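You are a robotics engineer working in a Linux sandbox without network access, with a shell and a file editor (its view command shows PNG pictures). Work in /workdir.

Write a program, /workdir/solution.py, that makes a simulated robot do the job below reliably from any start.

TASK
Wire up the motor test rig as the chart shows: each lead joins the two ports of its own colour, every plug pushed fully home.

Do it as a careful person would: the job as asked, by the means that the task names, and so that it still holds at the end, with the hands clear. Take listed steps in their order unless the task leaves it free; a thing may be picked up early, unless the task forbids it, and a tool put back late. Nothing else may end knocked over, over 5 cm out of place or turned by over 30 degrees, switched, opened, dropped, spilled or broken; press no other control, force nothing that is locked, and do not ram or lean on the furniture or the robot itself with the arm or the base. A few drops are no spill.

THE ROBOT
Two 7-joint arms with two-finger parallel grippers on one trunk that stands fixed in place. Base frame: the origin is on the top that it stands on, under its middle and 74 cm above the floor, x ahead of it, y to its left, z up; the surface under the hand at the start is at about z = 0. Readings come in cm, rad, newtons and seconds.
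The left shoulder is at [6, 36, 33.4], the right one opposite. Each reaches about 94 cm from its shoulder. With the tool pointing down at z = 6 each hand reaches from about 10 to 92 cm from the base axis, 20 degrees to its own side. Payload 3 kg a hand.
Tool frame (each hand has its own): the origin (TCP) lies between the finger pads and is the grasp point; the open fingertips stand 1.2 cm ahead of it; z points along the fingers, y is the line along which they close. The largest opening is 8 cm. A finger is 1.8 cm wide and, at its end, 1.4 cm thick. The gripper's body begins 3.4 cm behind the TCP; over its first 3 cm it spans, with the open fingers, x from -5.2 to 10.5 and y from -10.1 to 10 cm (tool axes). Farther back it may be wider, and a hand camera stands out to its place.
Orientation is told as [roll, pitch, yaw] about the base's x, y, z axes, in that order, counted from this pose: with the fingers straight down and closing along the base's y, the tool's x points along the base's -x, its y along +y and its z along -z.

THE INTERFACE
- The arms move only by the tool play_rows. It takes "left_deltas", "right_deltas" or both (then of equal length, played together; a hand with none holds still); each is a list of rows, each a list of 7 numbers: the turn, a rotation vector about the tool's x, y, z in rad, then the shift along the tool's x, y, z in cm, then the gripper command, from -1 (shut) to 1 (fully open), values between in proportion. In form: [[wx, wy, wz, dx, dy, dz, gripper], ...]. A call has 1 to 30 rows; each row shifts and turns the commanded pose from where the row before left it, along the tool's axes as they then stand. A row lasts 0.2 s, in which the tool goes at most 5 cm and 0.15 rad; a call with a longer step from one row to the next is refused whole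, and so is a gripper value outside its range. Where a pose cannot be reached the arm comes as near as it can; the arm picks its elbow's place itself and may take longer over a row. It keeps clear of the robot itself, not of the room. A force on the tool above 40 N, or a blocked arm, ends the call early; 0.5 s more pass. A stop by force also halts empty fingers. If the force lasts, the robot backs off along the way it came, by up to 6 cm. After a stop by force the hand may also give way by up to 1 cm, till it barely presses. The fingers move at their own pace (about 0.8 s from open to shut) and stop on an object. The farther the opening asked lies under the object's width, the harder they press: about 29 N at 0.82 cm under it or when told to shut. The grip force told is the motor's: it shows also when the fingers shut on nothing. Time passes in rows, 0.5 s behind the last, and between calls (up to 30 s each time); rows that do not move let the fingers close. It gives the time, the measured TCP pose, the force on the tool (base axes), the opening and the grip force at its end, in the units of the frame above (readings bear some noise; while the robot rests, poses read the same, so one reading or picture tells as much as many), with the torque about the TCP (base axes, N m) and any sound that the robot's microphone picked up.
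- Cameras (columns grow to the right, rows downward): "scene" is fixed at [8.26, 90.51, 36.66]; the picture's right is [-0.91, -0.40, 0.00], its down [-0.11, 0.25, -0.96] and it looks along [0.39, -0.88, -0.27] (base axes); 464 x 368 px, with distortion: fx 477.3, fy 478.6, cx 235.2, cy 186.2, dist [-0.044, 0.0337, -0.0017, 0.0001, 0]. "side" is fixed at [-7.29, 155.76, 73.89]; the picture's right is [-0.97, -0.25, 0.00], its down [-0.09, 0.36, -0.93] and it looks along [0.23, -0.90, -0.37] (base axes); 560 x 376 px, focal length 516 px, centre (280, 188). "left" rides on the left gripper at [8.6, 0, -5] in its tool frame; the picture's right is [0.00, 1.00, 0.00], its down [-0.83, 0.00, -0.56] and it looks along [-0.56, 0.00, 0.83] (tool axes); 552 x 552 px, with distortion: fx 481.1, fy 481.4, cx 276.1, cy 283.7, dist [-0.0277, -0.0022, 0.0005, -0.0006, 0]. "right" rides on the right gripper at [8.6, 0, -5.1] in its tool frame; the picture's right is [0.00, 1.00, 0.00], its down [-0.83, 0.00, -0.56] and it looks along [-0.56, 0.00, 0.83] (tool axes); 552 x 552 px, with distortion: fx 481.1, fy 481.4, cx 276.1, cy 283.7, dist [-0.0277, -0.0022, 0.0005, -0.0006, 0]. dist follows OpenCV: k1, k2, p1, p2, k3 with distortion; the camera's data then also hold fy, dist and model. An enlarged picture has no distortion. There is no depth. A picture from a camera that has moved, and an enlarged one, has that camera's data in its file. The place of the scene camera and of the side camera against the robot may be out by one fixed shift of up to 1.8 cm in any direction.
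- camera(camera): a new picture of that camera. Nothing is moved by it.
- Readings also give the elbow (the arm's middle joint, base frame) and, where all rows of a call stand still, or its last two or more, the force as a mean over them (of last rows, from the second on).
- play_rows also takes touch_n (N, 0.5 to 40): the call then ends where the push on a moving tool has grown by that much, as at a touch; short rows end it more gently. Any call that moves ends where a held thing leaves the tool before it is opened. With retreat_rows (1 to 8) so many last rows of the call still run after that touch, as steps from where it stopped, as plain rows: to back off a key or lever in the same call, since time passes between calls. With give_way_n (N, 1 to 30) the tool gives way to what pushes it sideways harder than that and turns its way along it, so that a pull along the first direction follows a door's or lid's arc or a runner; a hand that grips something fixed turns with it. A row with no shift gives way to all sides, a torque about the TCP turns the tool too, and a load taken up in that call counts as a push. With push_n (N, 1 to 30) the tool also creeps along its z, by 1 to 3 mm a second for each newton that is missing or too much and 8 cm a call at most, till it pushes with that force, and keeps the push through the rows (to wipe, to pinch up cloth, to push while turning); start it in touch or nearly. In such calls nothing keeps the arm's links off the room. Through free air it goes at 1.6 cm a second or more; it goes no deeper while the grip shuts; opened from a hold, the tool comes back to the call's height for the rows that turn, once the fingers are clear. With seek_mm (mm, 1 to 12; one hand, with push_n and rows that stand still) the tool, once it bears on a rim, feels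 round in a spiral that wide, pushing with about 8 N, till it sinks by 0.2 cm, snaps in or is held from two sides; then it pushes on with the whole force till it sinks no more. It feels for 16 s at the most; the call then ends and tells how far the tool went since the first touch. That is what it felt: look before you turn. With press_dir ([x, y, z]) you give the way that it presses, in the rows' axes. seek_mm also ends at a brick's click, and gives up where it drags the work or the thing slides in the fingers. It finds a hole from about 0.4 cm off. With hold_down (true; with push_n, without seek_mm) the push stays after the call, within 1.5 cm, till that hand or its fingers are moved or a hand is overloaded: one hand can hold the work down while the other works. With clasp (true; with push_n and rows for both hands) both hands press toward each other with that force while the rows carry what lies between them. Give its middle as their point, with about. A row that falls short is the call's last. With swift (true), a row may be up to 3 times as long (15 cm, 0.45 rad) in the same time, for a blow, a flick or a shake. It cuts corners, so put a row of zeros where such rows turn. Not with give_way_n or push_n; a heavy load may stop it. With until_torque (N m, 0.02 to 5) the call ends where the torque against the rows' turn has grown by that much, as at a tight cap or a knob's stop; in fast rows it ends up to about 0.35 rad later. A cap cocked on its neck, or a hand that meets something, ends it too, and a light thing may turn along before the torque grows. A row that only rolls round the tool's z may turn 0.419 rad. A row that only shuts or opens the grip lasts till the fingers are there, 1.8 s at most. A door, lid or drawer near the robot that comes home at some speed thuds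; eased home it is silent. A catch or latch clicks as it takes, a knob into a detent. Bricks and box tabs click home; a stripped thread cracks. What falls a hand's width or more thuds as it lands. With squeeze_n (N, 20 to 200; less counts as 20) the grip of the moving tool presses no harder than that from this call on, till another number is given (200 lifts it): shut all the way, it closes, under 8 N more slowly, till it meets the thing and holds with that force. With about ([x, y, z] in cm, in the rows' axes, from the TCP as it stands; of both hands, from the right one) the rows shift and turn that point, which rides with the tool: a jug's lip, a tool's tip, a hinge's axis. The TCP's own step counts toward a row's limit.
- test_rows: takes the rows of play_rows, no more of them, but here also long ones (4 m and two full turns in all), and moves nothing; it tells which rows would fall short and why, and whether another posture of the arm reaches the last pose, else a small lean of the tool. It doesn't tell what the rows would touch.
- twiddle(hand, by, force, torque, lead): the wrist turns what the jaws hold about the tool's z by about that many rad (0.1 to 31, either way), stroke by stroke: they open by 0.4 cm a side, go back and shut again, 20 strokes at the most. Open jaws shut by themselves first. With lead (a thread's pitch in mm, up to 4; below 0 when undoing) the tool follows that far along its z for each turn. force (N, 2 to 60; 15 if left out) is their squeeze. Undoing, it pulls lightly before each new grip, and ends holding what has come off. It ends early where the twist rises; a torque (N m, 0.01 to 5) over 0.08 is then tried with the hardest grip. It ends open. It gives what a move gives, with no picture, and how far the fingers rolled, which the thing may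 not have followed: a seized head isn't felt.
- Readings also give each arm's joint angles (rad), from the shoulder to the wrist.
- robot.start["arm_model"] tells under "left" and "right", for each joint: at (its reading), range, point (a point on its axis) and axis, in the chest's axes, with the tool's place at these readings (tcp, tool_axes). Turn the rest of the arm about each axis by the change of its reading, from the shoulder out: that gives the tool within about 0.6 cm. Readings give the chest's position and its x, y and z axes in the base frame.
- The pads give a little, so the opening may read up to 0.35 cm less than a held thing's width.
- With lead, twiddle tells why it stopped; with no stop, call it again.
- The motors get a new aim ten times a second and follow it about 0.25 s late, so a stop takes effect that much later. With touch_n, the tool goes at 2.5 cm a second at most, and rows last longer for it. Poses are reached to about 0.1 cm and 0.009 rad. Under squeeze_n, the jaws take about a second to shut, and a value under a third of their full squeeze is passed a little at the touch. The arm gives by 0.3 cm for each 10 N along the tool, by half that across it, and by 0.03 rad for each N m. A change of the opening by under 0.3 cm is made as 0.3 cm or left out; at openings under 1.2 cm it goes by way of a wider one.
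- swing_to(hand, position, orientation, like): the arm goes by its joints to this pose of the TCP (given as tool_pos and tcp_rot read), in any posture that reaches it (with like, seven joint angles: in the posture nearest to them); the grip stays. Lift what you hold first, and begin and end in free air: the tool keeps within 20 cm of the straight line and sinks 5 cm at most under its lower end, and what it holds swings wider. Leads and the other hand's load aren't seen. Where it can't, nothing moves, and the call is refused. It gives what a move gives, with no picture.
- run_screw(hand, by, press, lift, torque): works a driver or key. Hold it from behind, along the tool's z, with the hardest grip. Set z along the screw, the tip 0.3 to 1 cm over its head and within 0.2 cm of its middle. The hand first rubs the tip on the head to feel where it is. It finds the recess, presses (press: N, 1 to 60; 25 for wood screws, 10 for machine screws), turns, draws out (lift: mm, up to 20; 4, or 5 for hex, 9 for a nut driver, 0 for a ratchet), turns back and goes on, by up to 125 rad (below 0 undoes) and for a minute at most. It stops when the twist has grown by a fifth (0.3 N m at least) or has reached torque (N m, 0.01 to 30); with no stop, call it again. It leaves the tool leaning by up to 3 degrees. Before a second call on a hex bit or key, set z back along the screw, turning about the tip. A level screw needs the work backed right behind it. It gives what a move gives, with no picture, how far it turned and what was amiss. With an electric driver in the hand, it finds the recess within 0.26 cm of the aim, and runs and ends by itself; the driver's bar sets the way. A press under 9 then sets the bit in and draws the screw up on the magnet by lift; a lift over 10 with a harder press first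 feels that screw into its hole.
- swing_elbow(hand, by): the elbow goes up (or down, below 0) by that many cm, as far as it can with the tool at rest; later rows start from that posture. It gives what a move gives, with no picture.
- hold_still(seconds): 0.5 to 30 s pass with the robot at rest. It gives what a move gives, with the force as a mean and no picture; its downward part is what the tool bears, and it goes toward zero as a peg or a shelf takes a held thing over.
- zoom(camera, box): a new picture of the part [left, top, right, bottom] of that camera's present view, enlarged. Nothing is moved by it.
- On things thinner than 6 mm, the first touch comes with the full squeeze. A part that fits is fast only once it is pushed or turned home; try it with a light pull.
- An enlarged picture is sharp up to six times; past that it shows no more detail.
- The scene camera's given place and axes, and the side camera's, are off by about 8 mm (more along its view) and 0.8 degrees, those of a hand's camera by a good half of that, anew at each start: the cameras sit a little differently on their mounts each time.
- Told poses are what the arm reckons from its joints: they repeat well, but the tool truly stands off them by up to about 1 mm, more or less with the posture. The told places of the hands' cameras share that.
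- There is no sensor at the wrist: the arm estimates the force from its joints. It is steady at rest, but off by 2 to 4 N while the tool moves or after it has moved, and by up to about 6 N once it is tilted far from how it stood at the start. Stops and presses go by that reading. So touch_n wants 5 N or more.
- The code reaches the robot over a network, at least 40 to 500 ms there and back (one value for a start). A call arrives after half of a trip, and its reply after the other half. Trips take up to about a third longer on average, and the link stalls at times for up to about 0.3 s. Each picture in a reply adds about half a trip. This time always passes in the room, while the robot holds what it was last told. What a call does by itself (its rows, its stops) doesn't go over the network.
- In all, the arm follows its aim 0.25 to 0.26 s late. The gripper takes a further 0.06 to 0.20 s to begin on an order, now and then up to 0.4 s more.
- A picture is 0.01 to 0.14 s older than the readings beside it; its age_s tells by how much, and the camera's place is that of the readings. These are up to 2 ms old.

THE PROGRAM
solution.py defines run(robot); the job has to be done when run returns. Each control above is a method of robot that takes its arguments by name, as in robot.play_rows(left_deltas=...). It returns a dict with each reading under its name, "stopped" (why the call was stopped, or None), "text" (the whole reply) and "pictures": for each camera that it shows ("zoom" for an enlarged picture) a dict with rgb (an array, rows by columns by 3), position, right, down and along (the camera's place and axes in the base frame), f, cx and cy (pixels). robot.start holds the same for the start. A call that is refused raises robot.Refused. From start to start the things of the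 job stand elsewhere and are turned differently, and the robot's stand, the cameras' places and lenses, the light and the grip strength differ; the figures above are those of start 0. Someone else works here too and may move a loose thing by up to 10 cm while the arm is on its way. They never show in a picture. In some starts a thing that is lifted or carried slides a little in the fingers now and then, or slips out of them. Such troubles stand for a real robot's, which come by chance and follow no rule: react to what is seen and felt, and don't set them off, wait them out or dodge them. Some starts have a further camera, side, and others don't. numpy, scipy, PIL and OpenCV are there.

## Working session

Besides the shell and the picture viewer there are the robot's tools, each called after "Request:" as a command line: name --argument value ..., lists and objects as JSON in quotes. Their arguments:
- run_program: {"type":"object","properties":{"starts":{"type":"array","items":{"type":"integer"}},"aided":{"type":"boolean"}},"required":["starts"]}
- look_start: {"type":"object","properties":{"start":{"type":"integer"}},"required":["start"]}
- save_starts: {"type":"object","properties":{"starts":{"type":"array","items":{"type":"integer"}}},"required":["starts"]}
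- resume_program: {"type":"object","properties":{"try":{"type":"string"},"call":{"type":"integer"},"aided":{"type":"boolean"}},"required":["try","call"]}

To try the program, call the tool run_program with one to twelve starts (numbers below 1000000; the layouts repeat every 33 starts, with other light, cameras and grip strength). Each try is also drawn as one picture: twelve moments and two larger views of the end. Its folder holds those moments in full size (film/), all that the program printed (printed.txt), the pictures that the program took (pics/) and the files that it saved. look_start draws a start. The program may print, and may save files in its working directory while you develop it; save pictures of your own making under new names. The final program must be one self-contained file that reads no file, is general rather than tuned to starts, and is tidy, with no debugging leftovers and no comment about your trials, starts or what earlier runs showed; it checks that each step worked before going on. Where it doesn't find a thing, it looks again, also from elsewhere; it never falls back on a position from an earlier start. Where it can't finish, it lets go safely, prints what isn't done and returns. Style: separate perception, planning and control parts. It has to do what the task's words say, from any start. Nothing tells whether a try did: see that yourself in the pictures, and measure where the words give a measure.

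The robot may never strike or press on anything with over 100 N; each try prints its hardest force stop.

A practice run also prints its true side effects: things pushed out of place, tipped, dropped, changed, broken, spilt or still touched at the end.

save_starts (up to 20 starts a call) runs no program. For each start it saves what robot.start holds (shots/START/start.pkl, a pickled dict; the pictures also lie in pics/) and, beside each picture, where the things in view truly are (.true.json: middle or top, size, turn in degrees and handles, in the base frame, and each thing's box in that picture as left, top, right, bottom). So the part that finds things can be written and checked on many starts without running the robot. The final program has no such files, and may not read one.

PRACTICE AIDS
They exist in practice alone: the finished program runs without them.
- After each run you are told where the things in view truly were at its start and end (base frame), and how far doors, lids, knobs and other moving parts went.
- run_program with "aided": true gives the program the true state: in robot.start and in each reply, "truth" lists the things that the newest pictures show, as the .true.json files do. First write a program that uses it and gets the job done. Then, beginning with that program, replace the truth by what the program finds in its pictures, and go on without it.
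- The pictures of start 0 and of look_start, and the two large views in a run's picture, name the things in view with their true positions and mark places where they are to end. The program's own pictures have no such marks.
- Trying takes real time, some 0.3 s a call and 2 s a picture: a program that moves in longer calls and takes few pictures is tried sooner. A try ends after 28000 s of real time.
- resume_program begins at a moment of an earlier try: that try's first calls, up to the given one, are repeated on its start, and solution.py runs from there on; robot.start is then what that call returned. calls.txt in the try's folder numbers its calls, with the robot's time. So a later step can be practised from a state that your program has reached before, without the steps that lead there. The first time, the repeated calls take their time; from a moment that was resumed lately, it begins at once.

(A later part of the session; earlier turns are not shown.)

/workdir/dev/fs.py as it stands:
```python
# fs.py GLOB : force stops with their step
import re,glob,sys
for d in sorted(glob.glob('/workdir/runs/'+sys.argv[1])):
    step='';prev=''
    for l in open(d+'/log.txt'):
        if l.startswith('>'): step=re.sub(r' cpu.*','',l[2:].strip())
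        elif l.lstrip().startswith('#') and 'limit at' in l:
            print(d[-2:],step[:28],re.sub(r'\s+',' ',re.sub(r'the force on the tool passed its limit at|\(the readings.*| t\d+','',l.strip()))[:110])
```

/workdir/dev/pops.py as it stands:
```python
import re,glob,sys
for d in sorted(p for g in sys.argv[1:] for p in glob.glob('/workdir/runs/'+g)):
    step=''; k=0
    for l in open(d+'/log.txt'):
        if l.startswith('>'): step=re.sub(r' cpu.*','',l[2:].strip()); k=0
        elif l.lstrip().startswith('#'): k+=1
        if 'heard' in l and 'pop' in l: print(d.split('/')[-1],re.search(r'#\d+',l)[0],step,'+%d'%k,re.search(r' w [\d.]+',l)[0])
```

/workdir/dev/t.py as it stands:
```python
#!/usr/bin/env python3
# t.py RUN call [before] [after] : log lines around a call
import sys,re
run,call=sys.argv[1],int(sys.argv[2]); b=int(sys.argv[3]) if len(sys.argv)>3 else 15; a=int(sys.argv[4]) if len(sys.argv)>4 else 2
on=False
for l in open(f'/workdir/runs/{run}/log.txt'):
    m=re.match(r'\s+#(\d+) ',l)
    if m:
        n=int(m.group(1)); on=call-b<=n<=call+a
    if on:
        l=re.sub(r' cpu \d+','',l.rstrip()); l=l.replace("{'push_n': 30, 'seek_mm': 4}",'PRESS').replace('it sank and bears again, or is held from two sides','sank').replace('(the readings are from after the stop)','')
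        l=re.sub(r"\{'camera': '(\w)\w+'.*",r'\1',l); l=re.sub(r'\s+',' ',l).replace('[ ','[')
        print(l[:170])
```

Request:
run_program --starts '[91,92,93,94,95,96,97,98,99,100]' --aided true

```text
start 91: the program ran to its end; ended at 1779 s after 1057 calls; force stops 0; side effects: none; picture: runs/084_start91/film.png
truly, at the start (base frame, cm): red lead middle [41.6, 27.8, 0.3]; red plug middle [40.6, 19.9, 0.6], turned -169.0 degrees; red plug middle [45.0, 20.6, 0.6], turned -169.0 degrees; black lead middle [34.3, 28.4, 0.3]; black plug middle [31.2, 21.1, 0.6], turned 174.0 degrees; black plug middle [35.6, 20.5, 0.6], turned 175.0 degrees; blue lead middle [44.3, -34.4, 0.3]; blue plug middle [39.5, -28.0, 0.6], turned -157.0 degrees; blue plug middle [43.7, -26.5, 0.6], turned -158.0 degrees; yellow lead middle [33.1, -30.1, 0.3]; yellow plug middle [30.2, -22.7, 0.6], turned -173.0 degrees; yellow plug middle [34.6, -22.3, 0.6], turned -173.0 degrees; orange lead middle [20.2, -23.2, 0.3]; orange plug middle [19.9, -15.2, 0.6], turned 168.0 degrees; orange plug middle [24.2, -16.2, 0.6], turned 168.0 degrees; white lead middle [15.9, 19.5, 0.3]
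truly, at the end (base frame, cm): red lead middle [34.7, 3.4, 5.4]; red plug middle [29.2, 8.1, 4.0], turned -179.0 degrees; red plug middle [36.2, 1.9, 3.7], turned 136.0 degrees; black lead middle [36.1, 7.6, 8.1]; black plug middle [39.8, 1.9, 3.7], turned -32.0 degrees; black plug middle [29.2, 10.5, 4.0], turned 60.0 degrees; blue lead middle [44.0, -7.0, 7.9]; blue plug middle [40.5, -10.6, 3.7], turned -90.0 degrees; blue plug middle [40.5, -4.7, 3.7], turned 74.0 degrees; yellow lead middle [40.2, -7.4, 9.7]; yellow plug middle [37.7, -10.6, 3.7], turned -1.0 degrees; yellow plug middle [37.7, -4.7, 3.7], turned 90.0 degrees; orange lead middle [34.8, -6.2, 5.6]; orange plug middle [34.9, -10.6, 3.7], turned 42.0 degrees; orange plug middle [34.9, -4.7, 3.7], turned 90.0 degrees; white lead middle [30.5, 1.1, 7.6]
12 [] #740 red: a plug is out of its port again / #781 red: no loose plug was found / #923 black: plug does not look home

start 92: the program ran to its end; ended at 1640 s after 1080 calls; force stops 1, the hardest at 40 N; side effects: none; picture: runs/084_start92/film.png
truly, at the start (base frame, cm): red lead middle [45.1, 33.6, 0.3]; red plug middle [44.6, 25.7, 0.6], turned -166.0 degrees; red plug middle [48.9, 26.6, 0.6], turned -166.0 degrees; black lead middle [35.3, 30.0, 0.3]; black plug middle [31.7, 22.9, 0.6], turned 171.0 degrees; black plug middle [36.0, 22.1, 0.6], turned 172.0 degrees; blue lead middle [40.2, -24.1, 0.3]; blue plug middle [44.2, -17.2, 0.6], turned 167.0 degrees; yellow lead middle [32.1, -26.3, 0.3]; yellow plug middle [31.8, -18.3, 0.6], turned 167.0 degrees; yellow plug middle [36.1, -19.4, 0.6], turned 167.0 degrees; orange lead middle [21.5, -18.4, 0.3]; orange plug middle [16.1, -12.6, 0.6],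 turned -152.0 degrees; orange plug middle [20.0, -10.6, 0.6], turned -152.0 degrees; white lead middle [19.7, 25.2, 0.3]; white plug middle [16.8, 18.0, 0.6], turned -134.0 degrees
truly, at the end (base frame, cm): red lead middle [34.6, 11.2, 9.5]; red plug middle [29.2, 13.1, 4.0], turned -89.0 degrees; red plug middle [36.2, 6.9, 3.7], turned 107.0 degrees; black lead middle [35.7, 11.2, 5.9]; black plug middle [39.8, 6.9, 3.7], turned 61.0 degrees; black plug middle [29.2, 15.5, 4.0], turned 0.0 degrees; blue lead middle [42.8, -1.3, 5.5]; blue plug middle [40.5, -5.6, 3.7], turned -46.0 degrees; blue plug middle [40.5, 0.3, 3.7], turned -91.0 degrees; yellow lead middle [40.4, -3.3, 9.3]; yellow plug middle [37.7, 0.3, 3.7], turned -167.0 degrees; yellow plug middle [37.7, -5.6, 3.7], turned 91.0 degrees; orange lead middle [37.8, -3.5, 9.0]; orange plug middle [34.9, 0.3, 3.7], turned -170.0 degrees; orange plug middle [34.9, -5.6, 3.7], turned 75.0 degrees; white lead middle [32.9, 3.0, 5.9]
12 [] #140 blue: plug sits badly in fingers / #627 white: plug did not snap in

start 93: the program ran to its end; ended at 2800 s after 1756 calls; force stops 1, the hardest at 48 N; side effects: none; picture: runs/084_start93/film.png
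truly, at the start (base frame, cm): red lead middle [39.4, 31.8, 0.3]; red plug middle [40.6, 23.9, 0.6], turned -149.0 degrees; red plug middle [44.6, 25.9, 0.6], turned -157.0 degrees; black lead middle [37.2, 33.8, 0.4]; black plug middle [31.6, 28.0, 0.6], turned -39.0 degrees; black plug middle [35.6, 26.0, 0.6], turned -3.0 degrees; blue lead middle [39.2, -23.3, 0.5]; blue plug middle [39.4, -15.6, 0.6], turned 161.0 degrees; blue plug middle [43.7, -16.4, 0.6], turned 161.0 degrees; yellow lead middle [34.4, -27.2, 0.4]; yellow plug middle [30.6, -20.1, 0.6], turned -160.0 degrees; yellow plug middle [34.1, -19.6, 0.6], turned 112.0 degrees; orange lead middle [24.4, -10.4, 0.5]; orange plug middle [18.7, -4.9, 0.6], turned -145.0 degrees; orange plug middle [22.5, -2.7, 0.6], turned -147.0 degrees; white lead middle [21.9, 22.2, 0.3]
truly, at the end (base frame, cm): red lead middle [34.6, 11.7, 6.7]; red plug middle [29.2, 13.1, 4.0], turned -89.0 degrees; red plug middle [36.2, 6.9, 3.7], turned 149.0 degrees; black lead middle [35.9, 12.5, 9.5]; black plug middle [29.2, 15.5, 4.0], turned -107.0 degrees; black plug middle [39.8, 6.9, 3.7], turned 61.0 degrees; blue lead middle [42.2, -4.6, 6.2]; blue plug middle [40.5, -5.6, 3.7], turned -44.0 degrees; blue plug middle [40.5, 0.3, 3.7], turned 90.0 degrees; yellow lead middle [35.3, -2.0, 4.7]; yellow plug middle [37.7, -5.6, 3.7], turned -35.0 degrees; yellow plug middle [37.7, 0.3, 3.7], turned -91.0 degrees; orange lead middle [34.0, -0.2, 4.9]; orange plug middle [34.9, -5.6, 3.7], turned 3.0 degrees; orange plug middle [34.9, 0.3, 3.7], turned -46.0 degrees; white lead middle [27.3, 3.9, 4.8]
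12 [] #232 yellow: left arm was stopped (stopped (left hand): force on  / #275 blue: a plug is out of its port again / #275 blue: a plug stands 0.12 cm high / #328 blue: NG / #381 blue: NG / #431 blue: NG / #557 orange: plug does not look home / #627 orange: plug sits badly in fingers / #1224 orange: a plug stands 0.29 cm high / #1240 orange: plug does not look home / #1255 blue: something is in fingers' way / #1308 orange: a plug stands 0.18 cm high / #1349 blue: right hand did not get there (stopped in row 6 (right  / #1405 orange: a plug stands 0.13 cm high / #1462 blue: NG / #1533 blue: plug doe

start 94: the program ran to its end; ended at 1719 s after 959 calls; force stops 1, the hardest at 40 N; side effects: none; picture: runs/084_start94/film.png
truly, at the start (base frame, cm): red lead middle [40.9, 32.2, 0.3]; red plug middle [39.1, 24.5, 0.6], turned -175.0 degrees; red plug middle [43.5, 24.7, 0.6], turned -175.0 degrees; black lead middle [33.2, 32.0, 0.3]; black plug middle [31.2, 24.2, 0.6], turned -177.0 degrees; black plug middle [35.6, 24.4, 0.6], turned -176.0 degrees; blue lead middle [41.8, -22.9, 0.3]; blue plug middle [42.7, -14.9, 0.6], turned 160.0 degrees; blue plug middle [46.7, -16.6, 0.6], turned 159.0 degrees; yellow lead middle [33.3, -28.2, 0.3]; yellow plug middle [33.5, -20.3, 0.6], turned 164.0 degrees; yellow plug middle [37.7, -21.6, 0.6], turned 164.0 degrees; orange lead middle [20.0, -16.6, 0.3]; orange plug middle [16.9, -9.2, 0.6], turned -172.0 degrees; orange plug middle [21.3, -8.7, 0.6], turned -172.0 degrees; white lead middle [21.7, 34.1, 0.3]
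truly, at the end (base frame, cm): red lead middle [34.7, 12.0, 9.2]; red plug middle [29.2, 13.1, 4.0], turned -83.0 degrees; red plug middle [36.2, 6.9, 3.7], turned 17.0 degrees; black lead middle [35.8, 12.7, 9.2]; black plug middle [39.8, 6.9, 3.7], turned 15.0 degrees; black plug middle [29.2, 15.5, 4.0], turned 131.0 degrees; blue lead middle [40.9, -2.9, 5.0]; blue plug middle [40.5, 0.3, 3.7], turned 45.0 degrees; blue plug middle [40.5, -5.6, 3.7], turned 106.0 degrees; yellow lead middle [40.7, -2.8, 9.7]; yellow plug middle [37.7, 0.3, 3.7], turned 46.0 degrees; yellow plug middle [37.7, -5.6, 3.7], turned 46.0 degrees; orange lead middle [36.3, -0.2, 8.1]; orange plug middle [34.9, -5.6, 3.7], turned -58.0 degrees; orange plug middle [34.9, 0.3, 3.7], turned 150.0 degrees; white lead middle [31.0, 0.3, 8.0]
12 [] #121 blue: something is in fingers' way / #165 blue: something is in fingers' way / #230 blue: NG / #879 black: plug does not look home

start 95: the program ran to its end; ended at 1973 s after 1216 calls; force stops 2, the hardest at 40 N; side effects: none; picture: runs/084_start95/film.png
truly, at the start (base frame, cm): red lead middle [42.9, 25.3, 0.3]; red plug middle [44.0, 17.4, 0.6], turned -154.0 degrees; red plug middle [48.1, 19.2, 0.6], turned -154.0 degrees; black lead middle [36.7, 31.3, 0.3]; black plug middle [34.4, 23.6, 0.6], turned -179.0 degrees; black plug middle [38.8, 23.6, 0.6], turned -178.0 degrees; blue lead middle [53.5, -19.7, 0.3]; blue plug middle [47.3, -14.7, 0.6], turned -143.0 degrees; blue plug middle [50.9, -12.2, 0.6], turned -144.0 degrees; yellow lead middle [37.1, -22.3, 0.3]; yellow plug middle [34.8, -14.7, 0.6], turned -177.0 degrees; orange lead middle [30.8, -24.9, 0.3]; orange plug middle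 [24.7, -19.8, 0.6], turned -144.0 degrees; orange plug middle [28.3, -17.3, 0.6], turned -144.0 degrees; white lead middle [24.2, 31.5, 0.3]; white plug middle [18.1, 26.7, 0.6], turned -165.0 degrees
truly, at the end (base frame, cm): red lead middle [33.2, 9.0, 8.5]; red plug middle [36.2, 6.9, 3.7], turned 150.0 degrees; red plug middle [29.2, 13.1, 4.0], turned 59.0 degrees; black lead middle [33.6, 10.1, 8.2]; black plug middle [39.8, 6.9, 3.7], turned 79.0 degrees; black plug middle [29.2, 15.5, 4.0], turned 10.0 degrees; blue lead middle [42.5, -0.9, 6.0]; blue plug middle [40.5, -5.6, 3.7], turned -89.0 degrees; blue plug middle [40.5, 0.3, 3.7], turned 45.0 degrees; yellow lead middle [40.6, -2.7, 8.6]; yellow plug middle [37.7, 0.3, 3.7], turned -90.0 degrees; yellow plug middle [37.7, -5.6, 3.7], turned 177.0 degrees; orange lead middle [37.5, -1.4, 9.5]; orange plug middle [34.9, -5.6, 3.7], turned 0.0 degrees; orange plug middle [34.9, 0.3, 3.7], turned 166.0 degrees; white lead middle [28.9, 1.8, 5.4]
12 [] #75 blue: NG / #430 white: NG / #614 white: plug did not snap in / #811 red: NG / #921 red: NG / #1079 black: left arm was stopped (stopped in row 18 (left hand):

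start 96: the program ran to its end; ended at 1479 s after 819 calls; force stops 0; side effects: none; picture: runs/084_start96/film.png
truly, at the start (base frame, cm): red lead middle [45.9, 28.4, 0.3]; red plug middle [41.0, 22.2, 0.6], turned 160.0 degrees; red plug middle [45.0, 20.5, 0.6], turned 160.0 degrees; black lead middle [32.3, 32.5, 0.3]; black plug middle [31.8, 24.5, 0.6], turned -167.0 degrees; black plug middle [36.1, 25.4, 0.6], turned -166.0 degrees; blue lead middle [42.7, -23.9, 0.3]; blue plug middle [39.5, -16.6, 0.6], turned -170.0 degrees; blue plug middle [43.8, -16.0, 0.6], turned -171.0 degrees; yellow lead middle [34.3, -23.5, 0.3]; yellow plug middle [31.4, -16.1, 0.6], turned -173.0 degrees; yellow plug middle [35.8, -15.7, 0.6], turned -173.0 degrees; orange lead middle [21.2, -24.2, 0.3]; orange plug middle [20.4, -16.3, 0.6], turned 172.0 degrees; orange plug middle [24.7, -17.0, 0.6], turned 172.0 degrees; white lead middle [23.3, 19.4, 0.3]
truly, at the end (base frame, cm): red lead middle [35.1, 11.6, 7.6]; red plug middle [29.2, 13.1, 4.0], turned -75.0 degrees; red plug middle [36.2, 6.9, 3.7], turned 62.0 degrees; black lead middle [33.8, 11.5, 9.3]; black plug middle [39.8, 6.9, 3.7], turned -29.0 degrees; black plug middle [29.2, 15.5, 4.0], turned 134.0 degrees; blue lead middle [44.0, -2.0, 9.0]; blue plug middle [40.5, -5.6, 3.7], turned -91.0 degrees; blue plug middle [40.5, 0.3, 3.7], turned 135.0 degrees; yellow lead middle [40.9, -1.3, 8.7]; yellow plug middle [37.7, -5.6, 3.7], turned -90.0 degrees; yellow plug middle [37.7, 0.3, 3.7], turned 135.0 degrees; orange lead middle [36.8, -4.0, 9.9]; orange plug middle [34.9, 0.3, 3.7], turned 165.0 degrees; orange plug middle [34.9, -5.6, 3.7], turned 76.0 degrees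; white lead middle [31.0, 1.1, 8.5]
12 []

start 97: the program ran to its end; ended at 1712 s after 1041 calls; force stops 0; side effects: none; picture: runs/084_start97/film.png
truly, at the start (base frame, cm): red lead middle [40.0, 28.2, 0.3]; red plug middle [38.9, 20.3, 0.6], turned -128.0 degrees; red plug middle [43.2, 20.9, 0.6], turned -170.0 degrees; black lead middle [33.8, 34.9, 0.3]; black plug middle [32.6, 27.1, 0.6], turned -172.0 degrees; black plug middle [36.9, 27.6, 0.6], turned 8.0 degrees; blue lead middle [38.9, -29.8, 0.3]; blue plug middle [43.2, -23.1, 0.6], turned 165.0 degrees; yellow lead middle [33.4, -26.4, 0.3]; yellow plug middle [31.1, -18.8, 0.6], turned -178.0 degrees; yellow plug middle [35.5, -18.7, 0.6], turned -178.0 degrees; white lead middle [23.8, 29.0, 0.3]; white plug middle [22.1, 21.3, 0.6], turned -125.0 degrees; white plug middle [26.5, 21.7, 0.6], turned -159.0 degrees; scrap tray middle [43.5, 46.5, 1.1], turned -90.0 degrees; wiring chart middle [57.9, 2.6, 13.3], turned -90.0 degrees
truly, at the end (base frame, cm): red lead middle [34.8, 11.3, 6.4]; red plug middle [29.2, 13.1, 4.0], turned -77.0 degrees; red plug middle [36.2, 6.9, 3.7], turned 109.0 degrees; black lead middle [35.6, 11.6, 6.3]; black plug middle [39.8, 6.9, 3.7], turned -119.0 degrees; black plug middle [29.2, 15.5, 4.0], turned 46.0 degrees; blue lead middle [43.4, -3.0, 9.1]; blue plug middle [40.5, 0.3, 3.7], turned -136.0 degrees; blue plug middle [40.5, -5.6, 3.7], turned 121.0 degrees; yellow lead middle [40.9, -1.3, 8.8]; yellow plug middle [37.7, -5.6, 3.7], turned -89.0 degrees; yellow plug middle [37.7, 0.3, 3.7], turned 133.0 degrees; orange lead middle [35.9, -4.9, 10.2]; orange plug middle [34.9, 0.3, 3.7], turned 179.0 degrees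; orange plug middle [34.9, -5.6, 3.7], turned 75.0 degrees; white lead middle [31.1, 0.3, 8.1]
12 [] #778 black: a plug is out of its port again / #812 black: something is in fingers' way / #915 black: no loose plug was found

start 98: the program ran to its end; ended at 1612 s after 930 calls; force stops 0; side effects: none; picture: runs/084_start98/film.png
truly, at the start (base frame, cm): red lead middle [42.2, 28.4, 0.3]; red plug middle [40.3, 20.7, 0.6], turned -175.0 degrees; red plug middle [44.7, 20.9, 0.6], turned -175.0 degrees; black lead middle [36.1, 34.7, 0.3]; black plug middle [33.8, 27.0, 0.6], turned -179.0 degrees; black plug middle [38.2, 27.0, 0.6], turned -178.0 degrees; blue lead middle [44.4, -25.9, 0.3]; blue plug middle [41.6, -18.5, 0.6], turned -173.0 degrees; blue plug middle [46.0, -18.1, 0.6], turned -174.0 degrees; yellow lead middle [32.2, -23.0, 0.3]; yellow plug middle [32.7, -15.1, 0.6], turned 162.0 degrees; yellow plug middle [36.8, -16.5, 0.6], turned 162.0 degrees; orange lead middle [23.0, -28.0, 0.3]; orange plug middle [23.4, -20.0, 0.6], turned -165.0 degrees; white lead middle [28.4, 28.5, 0.3]; white plug middle [24.5, 21.7, 0.6], turned -142.0 degrees
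truly, at the end (base frame, cm): red lead middle [35.2, 11.7, 7.3]; red plug middle [29.2, 13.1, 4.0], turned -103.0 degrees; red plug middle [36.2, 6.9, 3.7], turned 62.0 degrees; black lead middle [36.3, 12.7, 7.5]; black plug middle [29.2, 15.5, 4.0], turned -89.0 degrees; black plug middle [39.8, 6.9, 3.7], turned 62.0 degrees; blue lead middle [43.5, -2.6, 9.9]; blue plug middle [40.5, -5.6, 3.7], turned -120.0 degrees; blue plug middle [40.5, 0.3, 3.7], turned 121.0 degrees; yellow lead middle [40.6, -3.1, 8.5]; yellow plug middle [37.7, 0.3, 3.7], turned -180.0 degrees; yellow plug middle [37.7, -5.6, 3.7], turned 149.0 degrees; orange lead middle [31.7, -1.7, 7.6]; orange plug middle [34.9, 0.3, 3.7], turned 31.0 degrees; orange plug middle [34.9, -5.6, 3.7], turned 180.0 degrees; white lead middle [30.9, 6.6, 7.7]
12 [] #130 blue: NG / #217 yellow: left hand did not get there (stopped in row 5 (left

start 99: the program ran to its end; ended at 1594 s after 963 calls; force stops 0; side effects: none; picture: runs/084_start99/film.png
truly, at the start (base frame, cm): red lead middle [49.9, 33.1, 0.3]; red plug middle [45.2, 26.7, 0.6], turned 162.0 degrees; red plug middle [49.3, 25.2, 0.6], turned 162.0 degrees; black lead middle [37.0, 29.1, 0.3]; black plug middle [32.7, 22.3, 0.6], turned 165.0 degrees; black plug middle [37.0, 21.1, 0.6], turned 166.0 degrees; blue lead middle [42.1, -22.8, 0.3]; blue plug middle [39.4, -15.3, 0.6], turned -174.0 degrees; blue plug middle [43.7, -15.0, 0.6], turned -174.0 degrees; yellow lead middle [35.1, -25.2, 0.3]; yellow plug middle [30.8, -18.5, 0.6], turned -162.0 degrees; yellow plug middle [35.0, -17.2, 0.6], turned -162.0 degrees; orange lead middle [27.0, -19.9, 0.3]; orange plug middle [20.6, -15.2,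 0.6], turned -140.0 degrees; orange plug middle [24.0, -12.4, 0.6], turned -140.0 degrees; white lead middle [23.7, 34.5, 0.3]
truly, at the end (base frame, cm): red lead middle [34.3, 11.2, 9.0]; red plug middle [36.2, 6.9, 3.7], turned 15.0 degrees; red plug middle [29.2, 13.1, 4.0], turned 87.0 degrees; black lead middle [33.9, 9.8, 6.7]; black plug middle [39.8, 6.9, 3.7], turned -134.0 degrees; black plug middle [29.2, 15.5, 4.0], turned 1.0 degrees; blue lead middle [43.7, -2.4, 9.6]; blue plug middle [40.5, -5.6, 3.7], turned -94.0 degrees; blue plug middle [40.5, 0.3, 3.7], turned 121.0 degrees; yellow lead middle [40.2, -3.4, 9.2]; yellow plug middle [37.7, 0.3, 3.7], turned -150.0 degrees; yellow plug middle [37.7, -5.6, 3.7], turned 135.0 degrees; orange lead middle [37.1, -0.5, 8.7]; orange plug middle [34.9, -5.6, 3.7], turned -1.0 degrees; orange plug middle [34.9, 0.3, 3.7], turned -179.0 degrees; white lead middle [32.4, 2.3, 5.7]
12 [] #113 blue: left hand did not get there (stopped in row 4 (left ha / #661 red: left hand did not get there (stopped in row 4 (left han

start 100: the program ran to its end; ended at 1300 s after 772 calls; force stops 0; side effects: none; picture: runs/084_start100/film.png
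truly, at the start (base frame, cm): red lead middle [42.9, 31.4, 0.3]; red plug middle [40.0, 24.0, 0.6], turned 177.0 degrees; red plug middle [44.4, 23.6, 0.6], turned 177.0 degrees; black lead middle [33.9, 35.2, 0.3]; black plug middle [31.3, 27.6, 0.6], turned 178.0 degrees; black plug middle [35.7, 27.4, 0.6], turned 179.0 degrees; blue lead middle [46.0, -26.4, 0.3]; blue plug middle [44.6, -18.5, 0.6], turned -152.0 degrees; yellow lead middle [34.2, -24.6, 0.3]; yellow plug middle [31.9, -17.0, 0.6], turned -178.0 degrees; orange lead middle [13.0, -16.0, 0.3]; orange plug middle [18.6, -10.4, 0.6], turned 153.0 degrees; white lead middle [10.3, 18.1, 0.3]; white plug middle [10.5, 10.3, 0.6], turned -111.0 degrees; white plug middle [14.7, 11.7, 0.6], turned -145.0 degrees; wiring chart middle [58.5, 4.8, 13.3], turned -92.0 degrees
truly, at the end (base frame, cm): red lead middle [34.8, 11.8, 9.5]; red plug middle [29.2, 13.1, 4.0], turned -89.0 degrees; red plug middle [36.2, 6.9, 3.7], turned 60.0 degrees; black lead middle [34.9, 11.9, 10.0]; black plug middle [39.8, 6.9, 3.7], turned 76.0 degrees; black plug middle [29.2, 15.5, 4.0], turned 120.0 degrees; blue lead middle [44.3, -2.6, 8.2]; blue plug middle [40.5, -5.6, 3.7], turned -61.0 degrees; blue plug middle [40.5, 0.3, 3.7], turned 163.0 degrees; yellow lead middle [40.3, -0.2, 7.6]; yellow plug middle [37.7, -5.6, 3.7], turned -91.0 degrees; yellow plug middle [37.7, 0.3, 3.7], turned 135.0 degrees; orange lead middle [37.4, -4.4, 9.1]; orange plug middle [34.9, 0.3, 3.7], turned 165.0 degrees; orange plug middle [34.9, -5.6, 3.7], turned 76.0 degrees; white lead middle [30.7, 1.3, 5.5]
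12 []
```

```bash
cd /workdir; python3 dev/pops.py '084_*' | cut -c1-220 | head -40; python3 dev/fs.py '084_*' | cut -c1-260 | head -20; for r in runs/084_*; do echo $r $(tail -n 2 $r/printed.txt | cut -c1-100 | head -1); done
```

```text
084_start91 #714 leave_plug right red>7 +8  w 5.54
084_start91 #760 grasp_standing red>10 +8  w 1.06
084_start93 #239 set_down left +4  w 5.54
084_start93 #306 grasp_standing blue>3 +7  w 1.04
084_start93 #1315 grasp_standing orange>2 . +7  w 0.99
084_start93 #1440 grasp_standing blue>3 +8  w 1.04
084_start93 #1507 grasp_standing blue>3 +7  w 1.07
084_start97 #748 leave_plug left black>6 +6  w 1.73
084_start97 #891 grasp_standing black>11 +9  w 1.04
92 choose_pick blue>3 #113 play r [27.69 -2.73 2. ] [ 0 20 -153] w 1.95 F [-0. -2. 0.] {'touch_n': 12} 40 N 
93 set_down left #232 swin l [ 36.59 -10.09 10.05] [ -6 -2 -33] w 0.23 F [ 2. 9. -4.] 48 N 
94 twist_home right #458 play r [34.97 -5.76 5.89] [ 0 -4 121] w 1.0 F [1. 1. 1.] {'push_n': 24, 'give_way_n': 2} 40 N 
95 pinch_up white>9 . . #410 play l [26.46 30.78 1.24] [ 0 0 50] w 2.05 F [-1. -2. -3.] 40 N 
95 choose_pick white>9 #658 play l [17.77 2.5 1.32] [ 0 -6 -34] w 2.02 F [ 1. -2. -2.] {'touch_n': 12} 40 N 
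runs/084_start100 12 []
runs/084_start91 12 [] #740 red: a plug is out of its port again / #781 red: no loose plug was found / #923 black: pl
runs/084_start92 12 [] #140 blue: plug sits badly in fingers / #627 white: plug did not snap in
runs/084_start93 12 [] #232 yellow: left arm was stopped (stopped (left hand): force on / #275 blue: a plug is out o
runs/084_start94 12 [] #121 blue: something is in fingers' way / #165 blue: something is in fingers' way / #230 blue:
runs/084_start95 12 [] #75 blue: NG / #430 white: NG / #614 white: plug did not snap in / #811 red: NG / #921 red: NG
runs/084_start96 12 []
runs/084_start97 12 [] #778 black: a plug is out of its port again / #812 black: something is in fingers' way / #915
runs/084_start98 12 [] #130 blue: NG / #217 yellow: left hand did not get there (stopped in row 5 (left
runs/084_start99 12 [] #113 blue: left hand did not get there (stopped in row 4 (left ha / #661 red: left hand did no
```

```bash
cd /workdir && cat dev/x_dev.py | head -120; cat dev/x_t1.py; cat runs/084_start93/printed.txt | cut -c1-200 | tail -40
```

```text
import pickle,time,traceback,functools
np.set_printoptions(precision=2,suppress=True,linewidth=200)
class Dev:
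    F=None; n=0; robot=None; fits=[]; job=None; truth=None; depth=0; quiet=False; states=[]
def note(*a): print(*a,file=Dev.F); Dev.F.flush()
class Spy:
    def __init__(s,r): s.r=r; s.start=r.start; s.Refused=r.Refused
    def __getattr__(s,name):
        def f(**k):
            Dev.n+=1
            try: r=getattr(s.r,name)(**k)
            except s.Refused as e: note(f'   #{Dev.n} {name} REFUSED',str(e)[:300]); raise
            if 'truth' in r and r['truth']: Dev.truth=r['truth']
            if 'stopped' in r and 'left_tool_pos' in r:
                h=k.get('hand') or ('left' if 'left_deltas' in k else 'right')
                extra=[l for l in r['text'].splitlines() if l.startswith('heard') or 'short' in l or 'slid' in l]
                o={a:b for a,b in k.items() if a not in('hand','left_deltas','right_deltas','position','orientation','like','press_dir','about')}
                if not Dev.quiet or r['stopped']: note(f'   #{Dev.n} t{r["t"]:.0f} {name[:4]} {h[0]}',np.array(r[h+'_tool_pos']),np.round(np.array(r[h+'_tcp_rot'])/DEG).astype(int),'w',r[h+'_grip_width'],'F',np.array(r[h+'_ft_force']).round(0),o or '',(r['stopped'] or '').split('; the commanded')[0].split('hand): ')[-1],' '.join(extra)[:300])
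            else: note(f'   #{Dev.n} {name}',k)
            return r
        return f
def brief(a):
    if isinstance(a,PlugShape): return a.colour
    if isinstance(a,Errand): return f'{a.shape.colour}>{a.port}'
    if isinstance(a,Load): return f'curl{a.curl}'
    if isinstance(a,(str,int,np.integer)): return str(a)
    return '.'
def trace(cls,name):
    f=getattr(cls,name)
    @functools.wraps(f)
    def g(self,*a,**k):
        note(f'> {name}',*map(brief,a),'cpu',round(time.process_time()))
        return f(self,*a,**k)
    setattr(cls,name,g)
def pack(v):
    ok,b=cv2.imencode('.jpg',v.image.astype(np.uint8)[:,:,::-1],[cv2.IMWRITE_JPEG_QUALITY,97,cv2.IMWRITE_JPEG_SAMPLING_FACTOR,cv2.IMWRITE_JPEG_SAMPLING_FACTOR_444])
    return dict(jpg=b,pose=v.pose,focal=v.focal,centre=v.centre,dist=v.dist,**v.dev)
_vi=View.__init__
def _vinit(s,picture,mount=np.eye(4),balls=((),()),palette=None,*a,**k):
    _vi(s,picture,mount,balls,palette,*a,**k); s.dev=dict(span=(a or (42,))[0],balls=balls,palette=palette and dict(vars(palette)),n=Dev.n,truth=Dev.truth,tools=Dev.job and {h:(Dev.job.hands.pose(h),Dev.job.hands.width(h)) for h in HANDS})
View.__init__=_vinit
def logged(kind,views,shape,guess,pose,fit,**more):
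    d=inverse(guess)@pose; c=apply(pose,(0,0,-shape.end/2))
    T=[t for t in (Dev.truth or []) if t['name']==shape.colour+' plug']
    t=min(T,key=lambda t:length(c-t['centre'])) if T else None
    held=kind in('hold','blade'); t=None if kind not in('rest','near') else t
    note('   fit',len(Dev.fits),kind,shape.colour,*(('tip',pose[:3,3],'tilt',np.round(pose[:2,2]/DEG),'abs',round((np.arctan2(pose[1,0],pose[0,0])/DEG+90)%180-90)) if held else (c,'slope',round(np.arcsin(pose[2,2])/DEG))),'moved',shape.centre(d)+shape.middle*UP,d[:2,2],'roll',round(np.arctan2(d[1,0],d[0,0])/DEG),'fit',np.round(fit,2),*(('| err',c-t['centre'],t['tilt']) if t and length(c-t['centre'])<4 else ()))
    Dev.fits.append(dict(kind=kind,views=[pack(v) for v in views],colour=shape.colour,guess=guess,pose=pose,fits=fit,n=Dev.n,**more))
def caller(): return traceback.extract_stack()[-3].name
_fit,_track,_rest,_blade=fit_plug,track_plug,locate_resting_plug,track_blade
def fit_plug(views,doubts,shape,guess,spread,*a):
    r=_fit(views,doubts,shape,guess,spread,*a)
    if caller()=='pick_up': logged('near',views,shape,guess,*r)
    return r
def track_plug(view,doubt,shape,hold,spread):
    r=_track(view,doubt,shape,hold,spread); logged('over' if caller()=='hand_over' else 'hold',[view],shape,hold,*r); return r
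def locate_resting_plug(views,shape,guess,room):
    r=_rest(views,shape,guess,room); logged('rest',views,shape,guess,*r); return r
def track_blade(V,shape,hold):
    r=_blade(V,shape,hold); logged('blade',V,shape,hold,*r); return r
_tap=Job.tap
def _ltap(s,hand,plug):
    Dev.quiet=True
    try: r=_tap(s,hand,plug)
    finally: Dev.quiet=False
    m=min((shifted(seated_pose(s.room.rig,p,PlugShape('white')),.92*UP) for p in (8,9)),key=lambda m:length((m-r)[:3,3])); d=inverse(m)@r; e=inverse(m)@plug
    note(f'   #{Dev.n} tap want',e[:2,3],'got',d[:3,3],'tw',round((np.arctan2(d[1,0],d[0,0])/DEG+90)%180-90),'F',np.round(s.hands.reading[hand+'_ft_force']),'snap'*s.hands.heard('snap')); return r
Job.tap=_ltap
_ld=Job.lay_down
def _lld(s,hand,errand,ways):
    w=_ld(s,hand,errand,ways); c=w.pose[:3,:3]@s.loads[hand].curl; note('   curl',round(np.arctan2(c[1],c[0])/DEG)%360); return w
Job.lay_down=_lld
_up=Planner.useful_picks
def _lup(s,errand,plug,curl):
    r=_up(s,errand,plug,curl)
    if not r:
        note('   no useful pick; picks:',len(s.picks(errand.shape,plug)),'state',len(Dev.states))
        Dev.states.append(dict(colour=errand.shape.colour,port=errand.port,anchor_port=errand.anchor_port,plug=plug,curl=curl,room=pickle.dumps(vars(s.room)),seen=s.floor.seen.astype(np.float16),shares={k:v.astype(np.float16) for k,v in s.floor.shares.items()},mishaps=s.mishaps))
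    return r
Planner.useful_picks=_lup
for _n in [n for n in vars(Job) if n not in('__init__','go','go_to_any','rest','look_at','wired','errand','grasp','hover','take_up','let_go','tap','look_from_side','go_over_port','disc_offset','attempt','loose_plugs','look_for','loosen','withdraw','undone','push_home','draw_out','ROUNDS','ATTEMPTS') and not n.startswith('__') and callable(getattr(Job,n)) and not isinstance(vars(Job)[n],staticmethod)]: trace(Job,_n)
def snap(tag,point=None):
    J=Dev.job; R=J.hands.robot
    try:
        h=min(HANDS,key=lambda h:J.hands.pose(h)[2,3]); p=J.hands.pose(h)[:3,3]
        note('   SNAP',tag); R.camera(camera=h); R.camera(camera=other(h))
        v=View(R.start['pictures']['scene']); u=np.clip(v.project(p*(1,1,.6)),(70,70),(394,298)); R.zoom(camera='scene',box=[int(x) for x in np.r_[u-70,u+70]])
    except Exception as e: note('snap failed',e)
_rec=Job.recover
def _lrec(s):
    if any(np.abs(s.hands.joints(h)-s.planner.rests[h]).max()>.1 for h in HANDS): snap('recover')
    return _rec(s)
Job.recover=_lrec
_sd=Job.set_down
def _lsd(s,hand):
    had=hand in s.loads; c=had and s.loads[hand].shape.colour; r=_sd(s,hand)
    if had: note('   set down at',s.spots[c])
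    return r
Job.set_down=_lsd
_do=Job.disc_offset
def _ldo(s,hand,place):
    r=_do(s,hand,place); note('   disc',r); return r
Job.disc_offset=_ldo
def dev_run(robot,body):
    Dev.F=open('log.txt','w')
    try:
        Dev.job=Job(Spy(robot)); body(Dev.job)
    except Exception as e:
        traceback.print_exc(file=Dev.F); print('EXC',str(e)[:100])
    if Dev.job: pickle.dump((Dev.job.rigs,[pack(v) for v in getattr(Dev.job,'port_views',[])],dict(Dev.job.room.seated)),open('ports.pkl','wb'))
    pickle.dump(Dev.snaps,open('snaps.pkl','wb')); pickle.dump(Dev.zooms,open('zooms.pkl','wb'))
    pickle.dump(Dev.states,open('states.pkl','wb'))
    pickle.dump(Dev.fits,open('fits.pkl','wb')); Dev.F.close()

_ti=PortWatch.take_in
def _lti(s,view,rig):
    before=s.signs; _ti(s,view,rig); s.fits=[round(s.signs-before,1)]; s.open=s.signs<-2.4; c=apply(rig,PORT_PLACES[s.port]); T=[round(t['centre'][2]-c[2]-1.05,1) for t in Dev.truth or () if 'plug' in t['name'] and length((t['centre']-c)[:2])<.6]
    Dev.zooms.append((s.port,dict(pack(view),rig=rig,who=caller(),rise=s.rises[-1],fit=s.fits[-1],weight=s.weights[-1],open=s.open,true=T)))
    if not s.open: note('   port',s.port,np.round([s.rises[-1],s.fits[-1],s.weights[-1]],2),T)
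PortWatch.take_in=_lti
def run(robot):
    def body(job):
        job.ROUNDS=4; job.ATTEMPTS=5; job.wire_up()
    dev_run(robot,body)
    _print(len(Dev.job.room.seated),Dev.job.undone(),' / '.join(Dev.msgs)[:600])
12 [] #232 yellow: left arm was stopped (stopped (left hand): force on  / #275 blue: a plug is out of its port again / #275 blue: a plug stands 0.12 cm high / #328 blue: NG / #381 blue: NG / #431 blue
```

```bash
cd /workdir && grep -n "TROUBLE" runs/084_start93/log.txt | cut -c1-200; python3 dev/t.py 084_start91 714 14 3 | cut -c1-200;  python3 dev/t.py 084_start97 748 16 3 | cut -c1-200
```

```text
304:TROUBLE yellow lead: the left arm was stopped (stopped (left hand): the force on the tool passed its limit at 48 N (the readings are from after the stop); the commanded pose is now the measured on
361:TROUBLE blue lead: a plug is out of its port again
362:TROUBLE blue lead: a plug stands 0.12 cm high
438:TROUBLE blue lead: no plug can be taken where it lies
510:TROUBLE blue lead: no plug can be taken where it lies
579:TROUBLE blue lead: no plug can be taken where it lies
750:TROUBLE orange lead: the plug does not look home
851:TROUBLE orange lead: the plug sits badly in the fingers
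1649:TROUBLE orange lead: a plug stands 0.29 cm high
1670:TROUBLE orange lead: the plug does not look home
1695:TROUBLE blue lead: something is in the fingers' way
1783:TROUBLE orange lead: a plug stands 0.18 cm high
1842:TROUBLE blue lead: the right hand did not get there (stopped in row 6 (right hand): the held thing left the tool; the commanded pose is now the measured one)
1933:TROUBLE orange lead: a plug stands 0.13 cm high
2014:TROUBLE blue lead: no plug can be taken where it lies
2129:TROUBLE blue lead: the plug does not look home
2356:TROUBLE orange lead: a plug stands 0.16 cm high
 #700 t1228 swin r [36.15 1.6 10.38] [0 -2 89] w 1.06 F [1. 2. 0.]
> push_pin_home right red>7 . False
 #701 t1230 play r [36.16 1.75 9.08] [1 -2 89] w 1.06 F [1. 2. -0.]
> measure_hold right .
 #702 zoom r
 fit 60 hold red tip [0.01 0.12 4.05] tilt [2. -0.] abs 0 moved [-0.01 0.12 0. ] [-0.01 -0. ] roll 0 fit 0.87
 #703 zoom r
 disc [-0.13 0.05 0. ]
 #704 t1232 play r [36.22 1.76 7.11] [0 -2 89] w 1.06 F [-2. 2. 1.]
 #705 t1240 play r [36.09 1.5 5.93] [-1 -2 90] w 1.06 F [1. 6. -0.] {'push_n': 10, 'seek_mm': 4} sank
> twist_home right
 #706 t1243 play r [36.15 1.69 5.31] [-1 -3 90] w 1.05 F [-2. 4. 22.] {'push_n': 24, 'give_way_n': 2} heard: snap
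> leave_plug right red>7
 #707 t1245 play r [36.14 1.67 5.3 ] [-1 -3 90] w 1.05 F [0. 5. 19.] {'push_n': 20, 'give_way_n': 2}
 #708 t1247 play r [36.13 1.66 5.31] [-1 -2 90] w 1.03 F [1. 4. 8.] {'push_n': 5, 'give_way_n': 2}
 #709 t1249 play r [36.12 1.65 5.29] [-1 -2 90] w 1.74 F [0. 3. -1.]
 #710 t1250 play r [36.03 1.52 7.2 ] [-1 -2 90] w 1.74 F [0. 0. -4.]
 #711 zoom r
 port 7 [0.04 1.5 0.05] [np.float64(0.0)]
 #712 t1252 play r [36.02 1.5 8.64] [-1 -2 90] w 1.74 F [2. 1. -3.]
 #713 t1253 play r [36.06 1.46 8.63] [-1 -2 90] w 5.54 F [2. 1. -2.]
 #714 t1256 play r [35.91 -1.86 17.58] [-1 -2 90] w 5.54 F [0. 2. -1.] heard: pop
 #715 t1257 play r [35.91 -1.85 17.57] [-1 -2 90] w 6.04 F [0. 2. -1.]
 #716 t1260 swin r [36.97 -37.03 44.04] [0 0 90] w 6.04 F [1. 2. 0.]
> check_ports
> watch_ports .
 #717 t1261 play l [36.97 36.99 44.01] [0 0 -90] w 7.98 F [2. 0. 1.]
 #732 zoom l
 fit 63 hold black tip [0.3 0.05 4.17] tilt [5. 0.] abs 0 moved [0.09 0.03 -0.15] [0.08 0.01] roll 0 fit 0.91
> plug_in left black>6
 #733 t1278 swin l [28.99 18.52 20.75] [-39 49 -123] w 1.04 F [2. 2. 2.]
 #734 t1280 swin l [39.93 9.85 13.48] [-8 -2 -135] w 1.04 F [-1. 2. 1.]
 #735 t1282 swin l [40.22 8.76 12.11] [-4 -4 -130] w 1.04 F [-0. 1. 1.]
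 #736 t1283 swin l [40.11 7.46 10.42] [0 -5 -120] w 1.04 F [-3. 2. 1.]
> push_pin_home left black>6 . False
 #737 t1284 play l [39.92 7.07 9.35] [0 -5 -120] w 1.04 F [-2. 4. 2.]
> measure_hold left .
 #738 zoom l
 fit 64 hold black tip [0.49 0.01 4.45] tilt [7. -0.] abs 0 moved [0.04 0.01 0.29] [0.05 -0. ] roll 0 fit 0.73
 #739 zoom l
 disc [-0.01 -0. 0. ]
 #740 t1286 play l [39.94 7.08 7.49] [0 -7 -120] w 1.04 F [-4. 5. 3.]
 #741 t1296 play l [39.78 6.75 6.3 ] [1 -8 -119] w 1.04 F [-1. 3. 1.] {'push_n': 10, 'seek_mm': 4} sank
> twist_home left
 #742 t1298 play l [39.8 6.9 5.7] [2 -8 -119] w 1.01 F [0. 4. 17.] {'push_n': 24, 'give_way_n': 2} heard: snap
> leave_plug left black>6
 #743 t1300 play l [39.8 6.9 5.7] [2 -8 -120] w 1.01 F [0. 3. 19.] {'push_n': 20, 'give_way_n': 2}
 #744 t1302 play l [39.79 6.91 5.71] [2 -8 -120] w 1.04 F [2. 0. 5.] {'push_n': 5, 'give_way_n': 2}
 #745 t1304 play l [39.73 7.02 5.62] [1 -8 -120] w 1.69 F [-2. 3. 2.]
 #746 t1305 play l [39.78 7.32 7.5 ] [1 -8 -120] w 1.73 F [-1. 3. -6.]
 #747 zoom l
 port 6 [-0.03 1.5 0.16] [np.float64(0.0)]
 #748 t1306 play l [39.9 7.22 8.96] [1 -8 -120] w 1.73 F [1. 2. 3.] heard: pop
 #749 t1308 play l [39.64 7.42 8.82] [1 -8 -119] w 5.4 F [-4. 4. 1.]
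 #750 t1311 play l [41.95 10.82 17.55] [2 -8 -120] w 5.51 F [-0. 3. -1.]
 #751 t1312 play l [41.95 10.81 17.56] [2 -8 -120] w 6.01 F [-0. 2. -1.]
```

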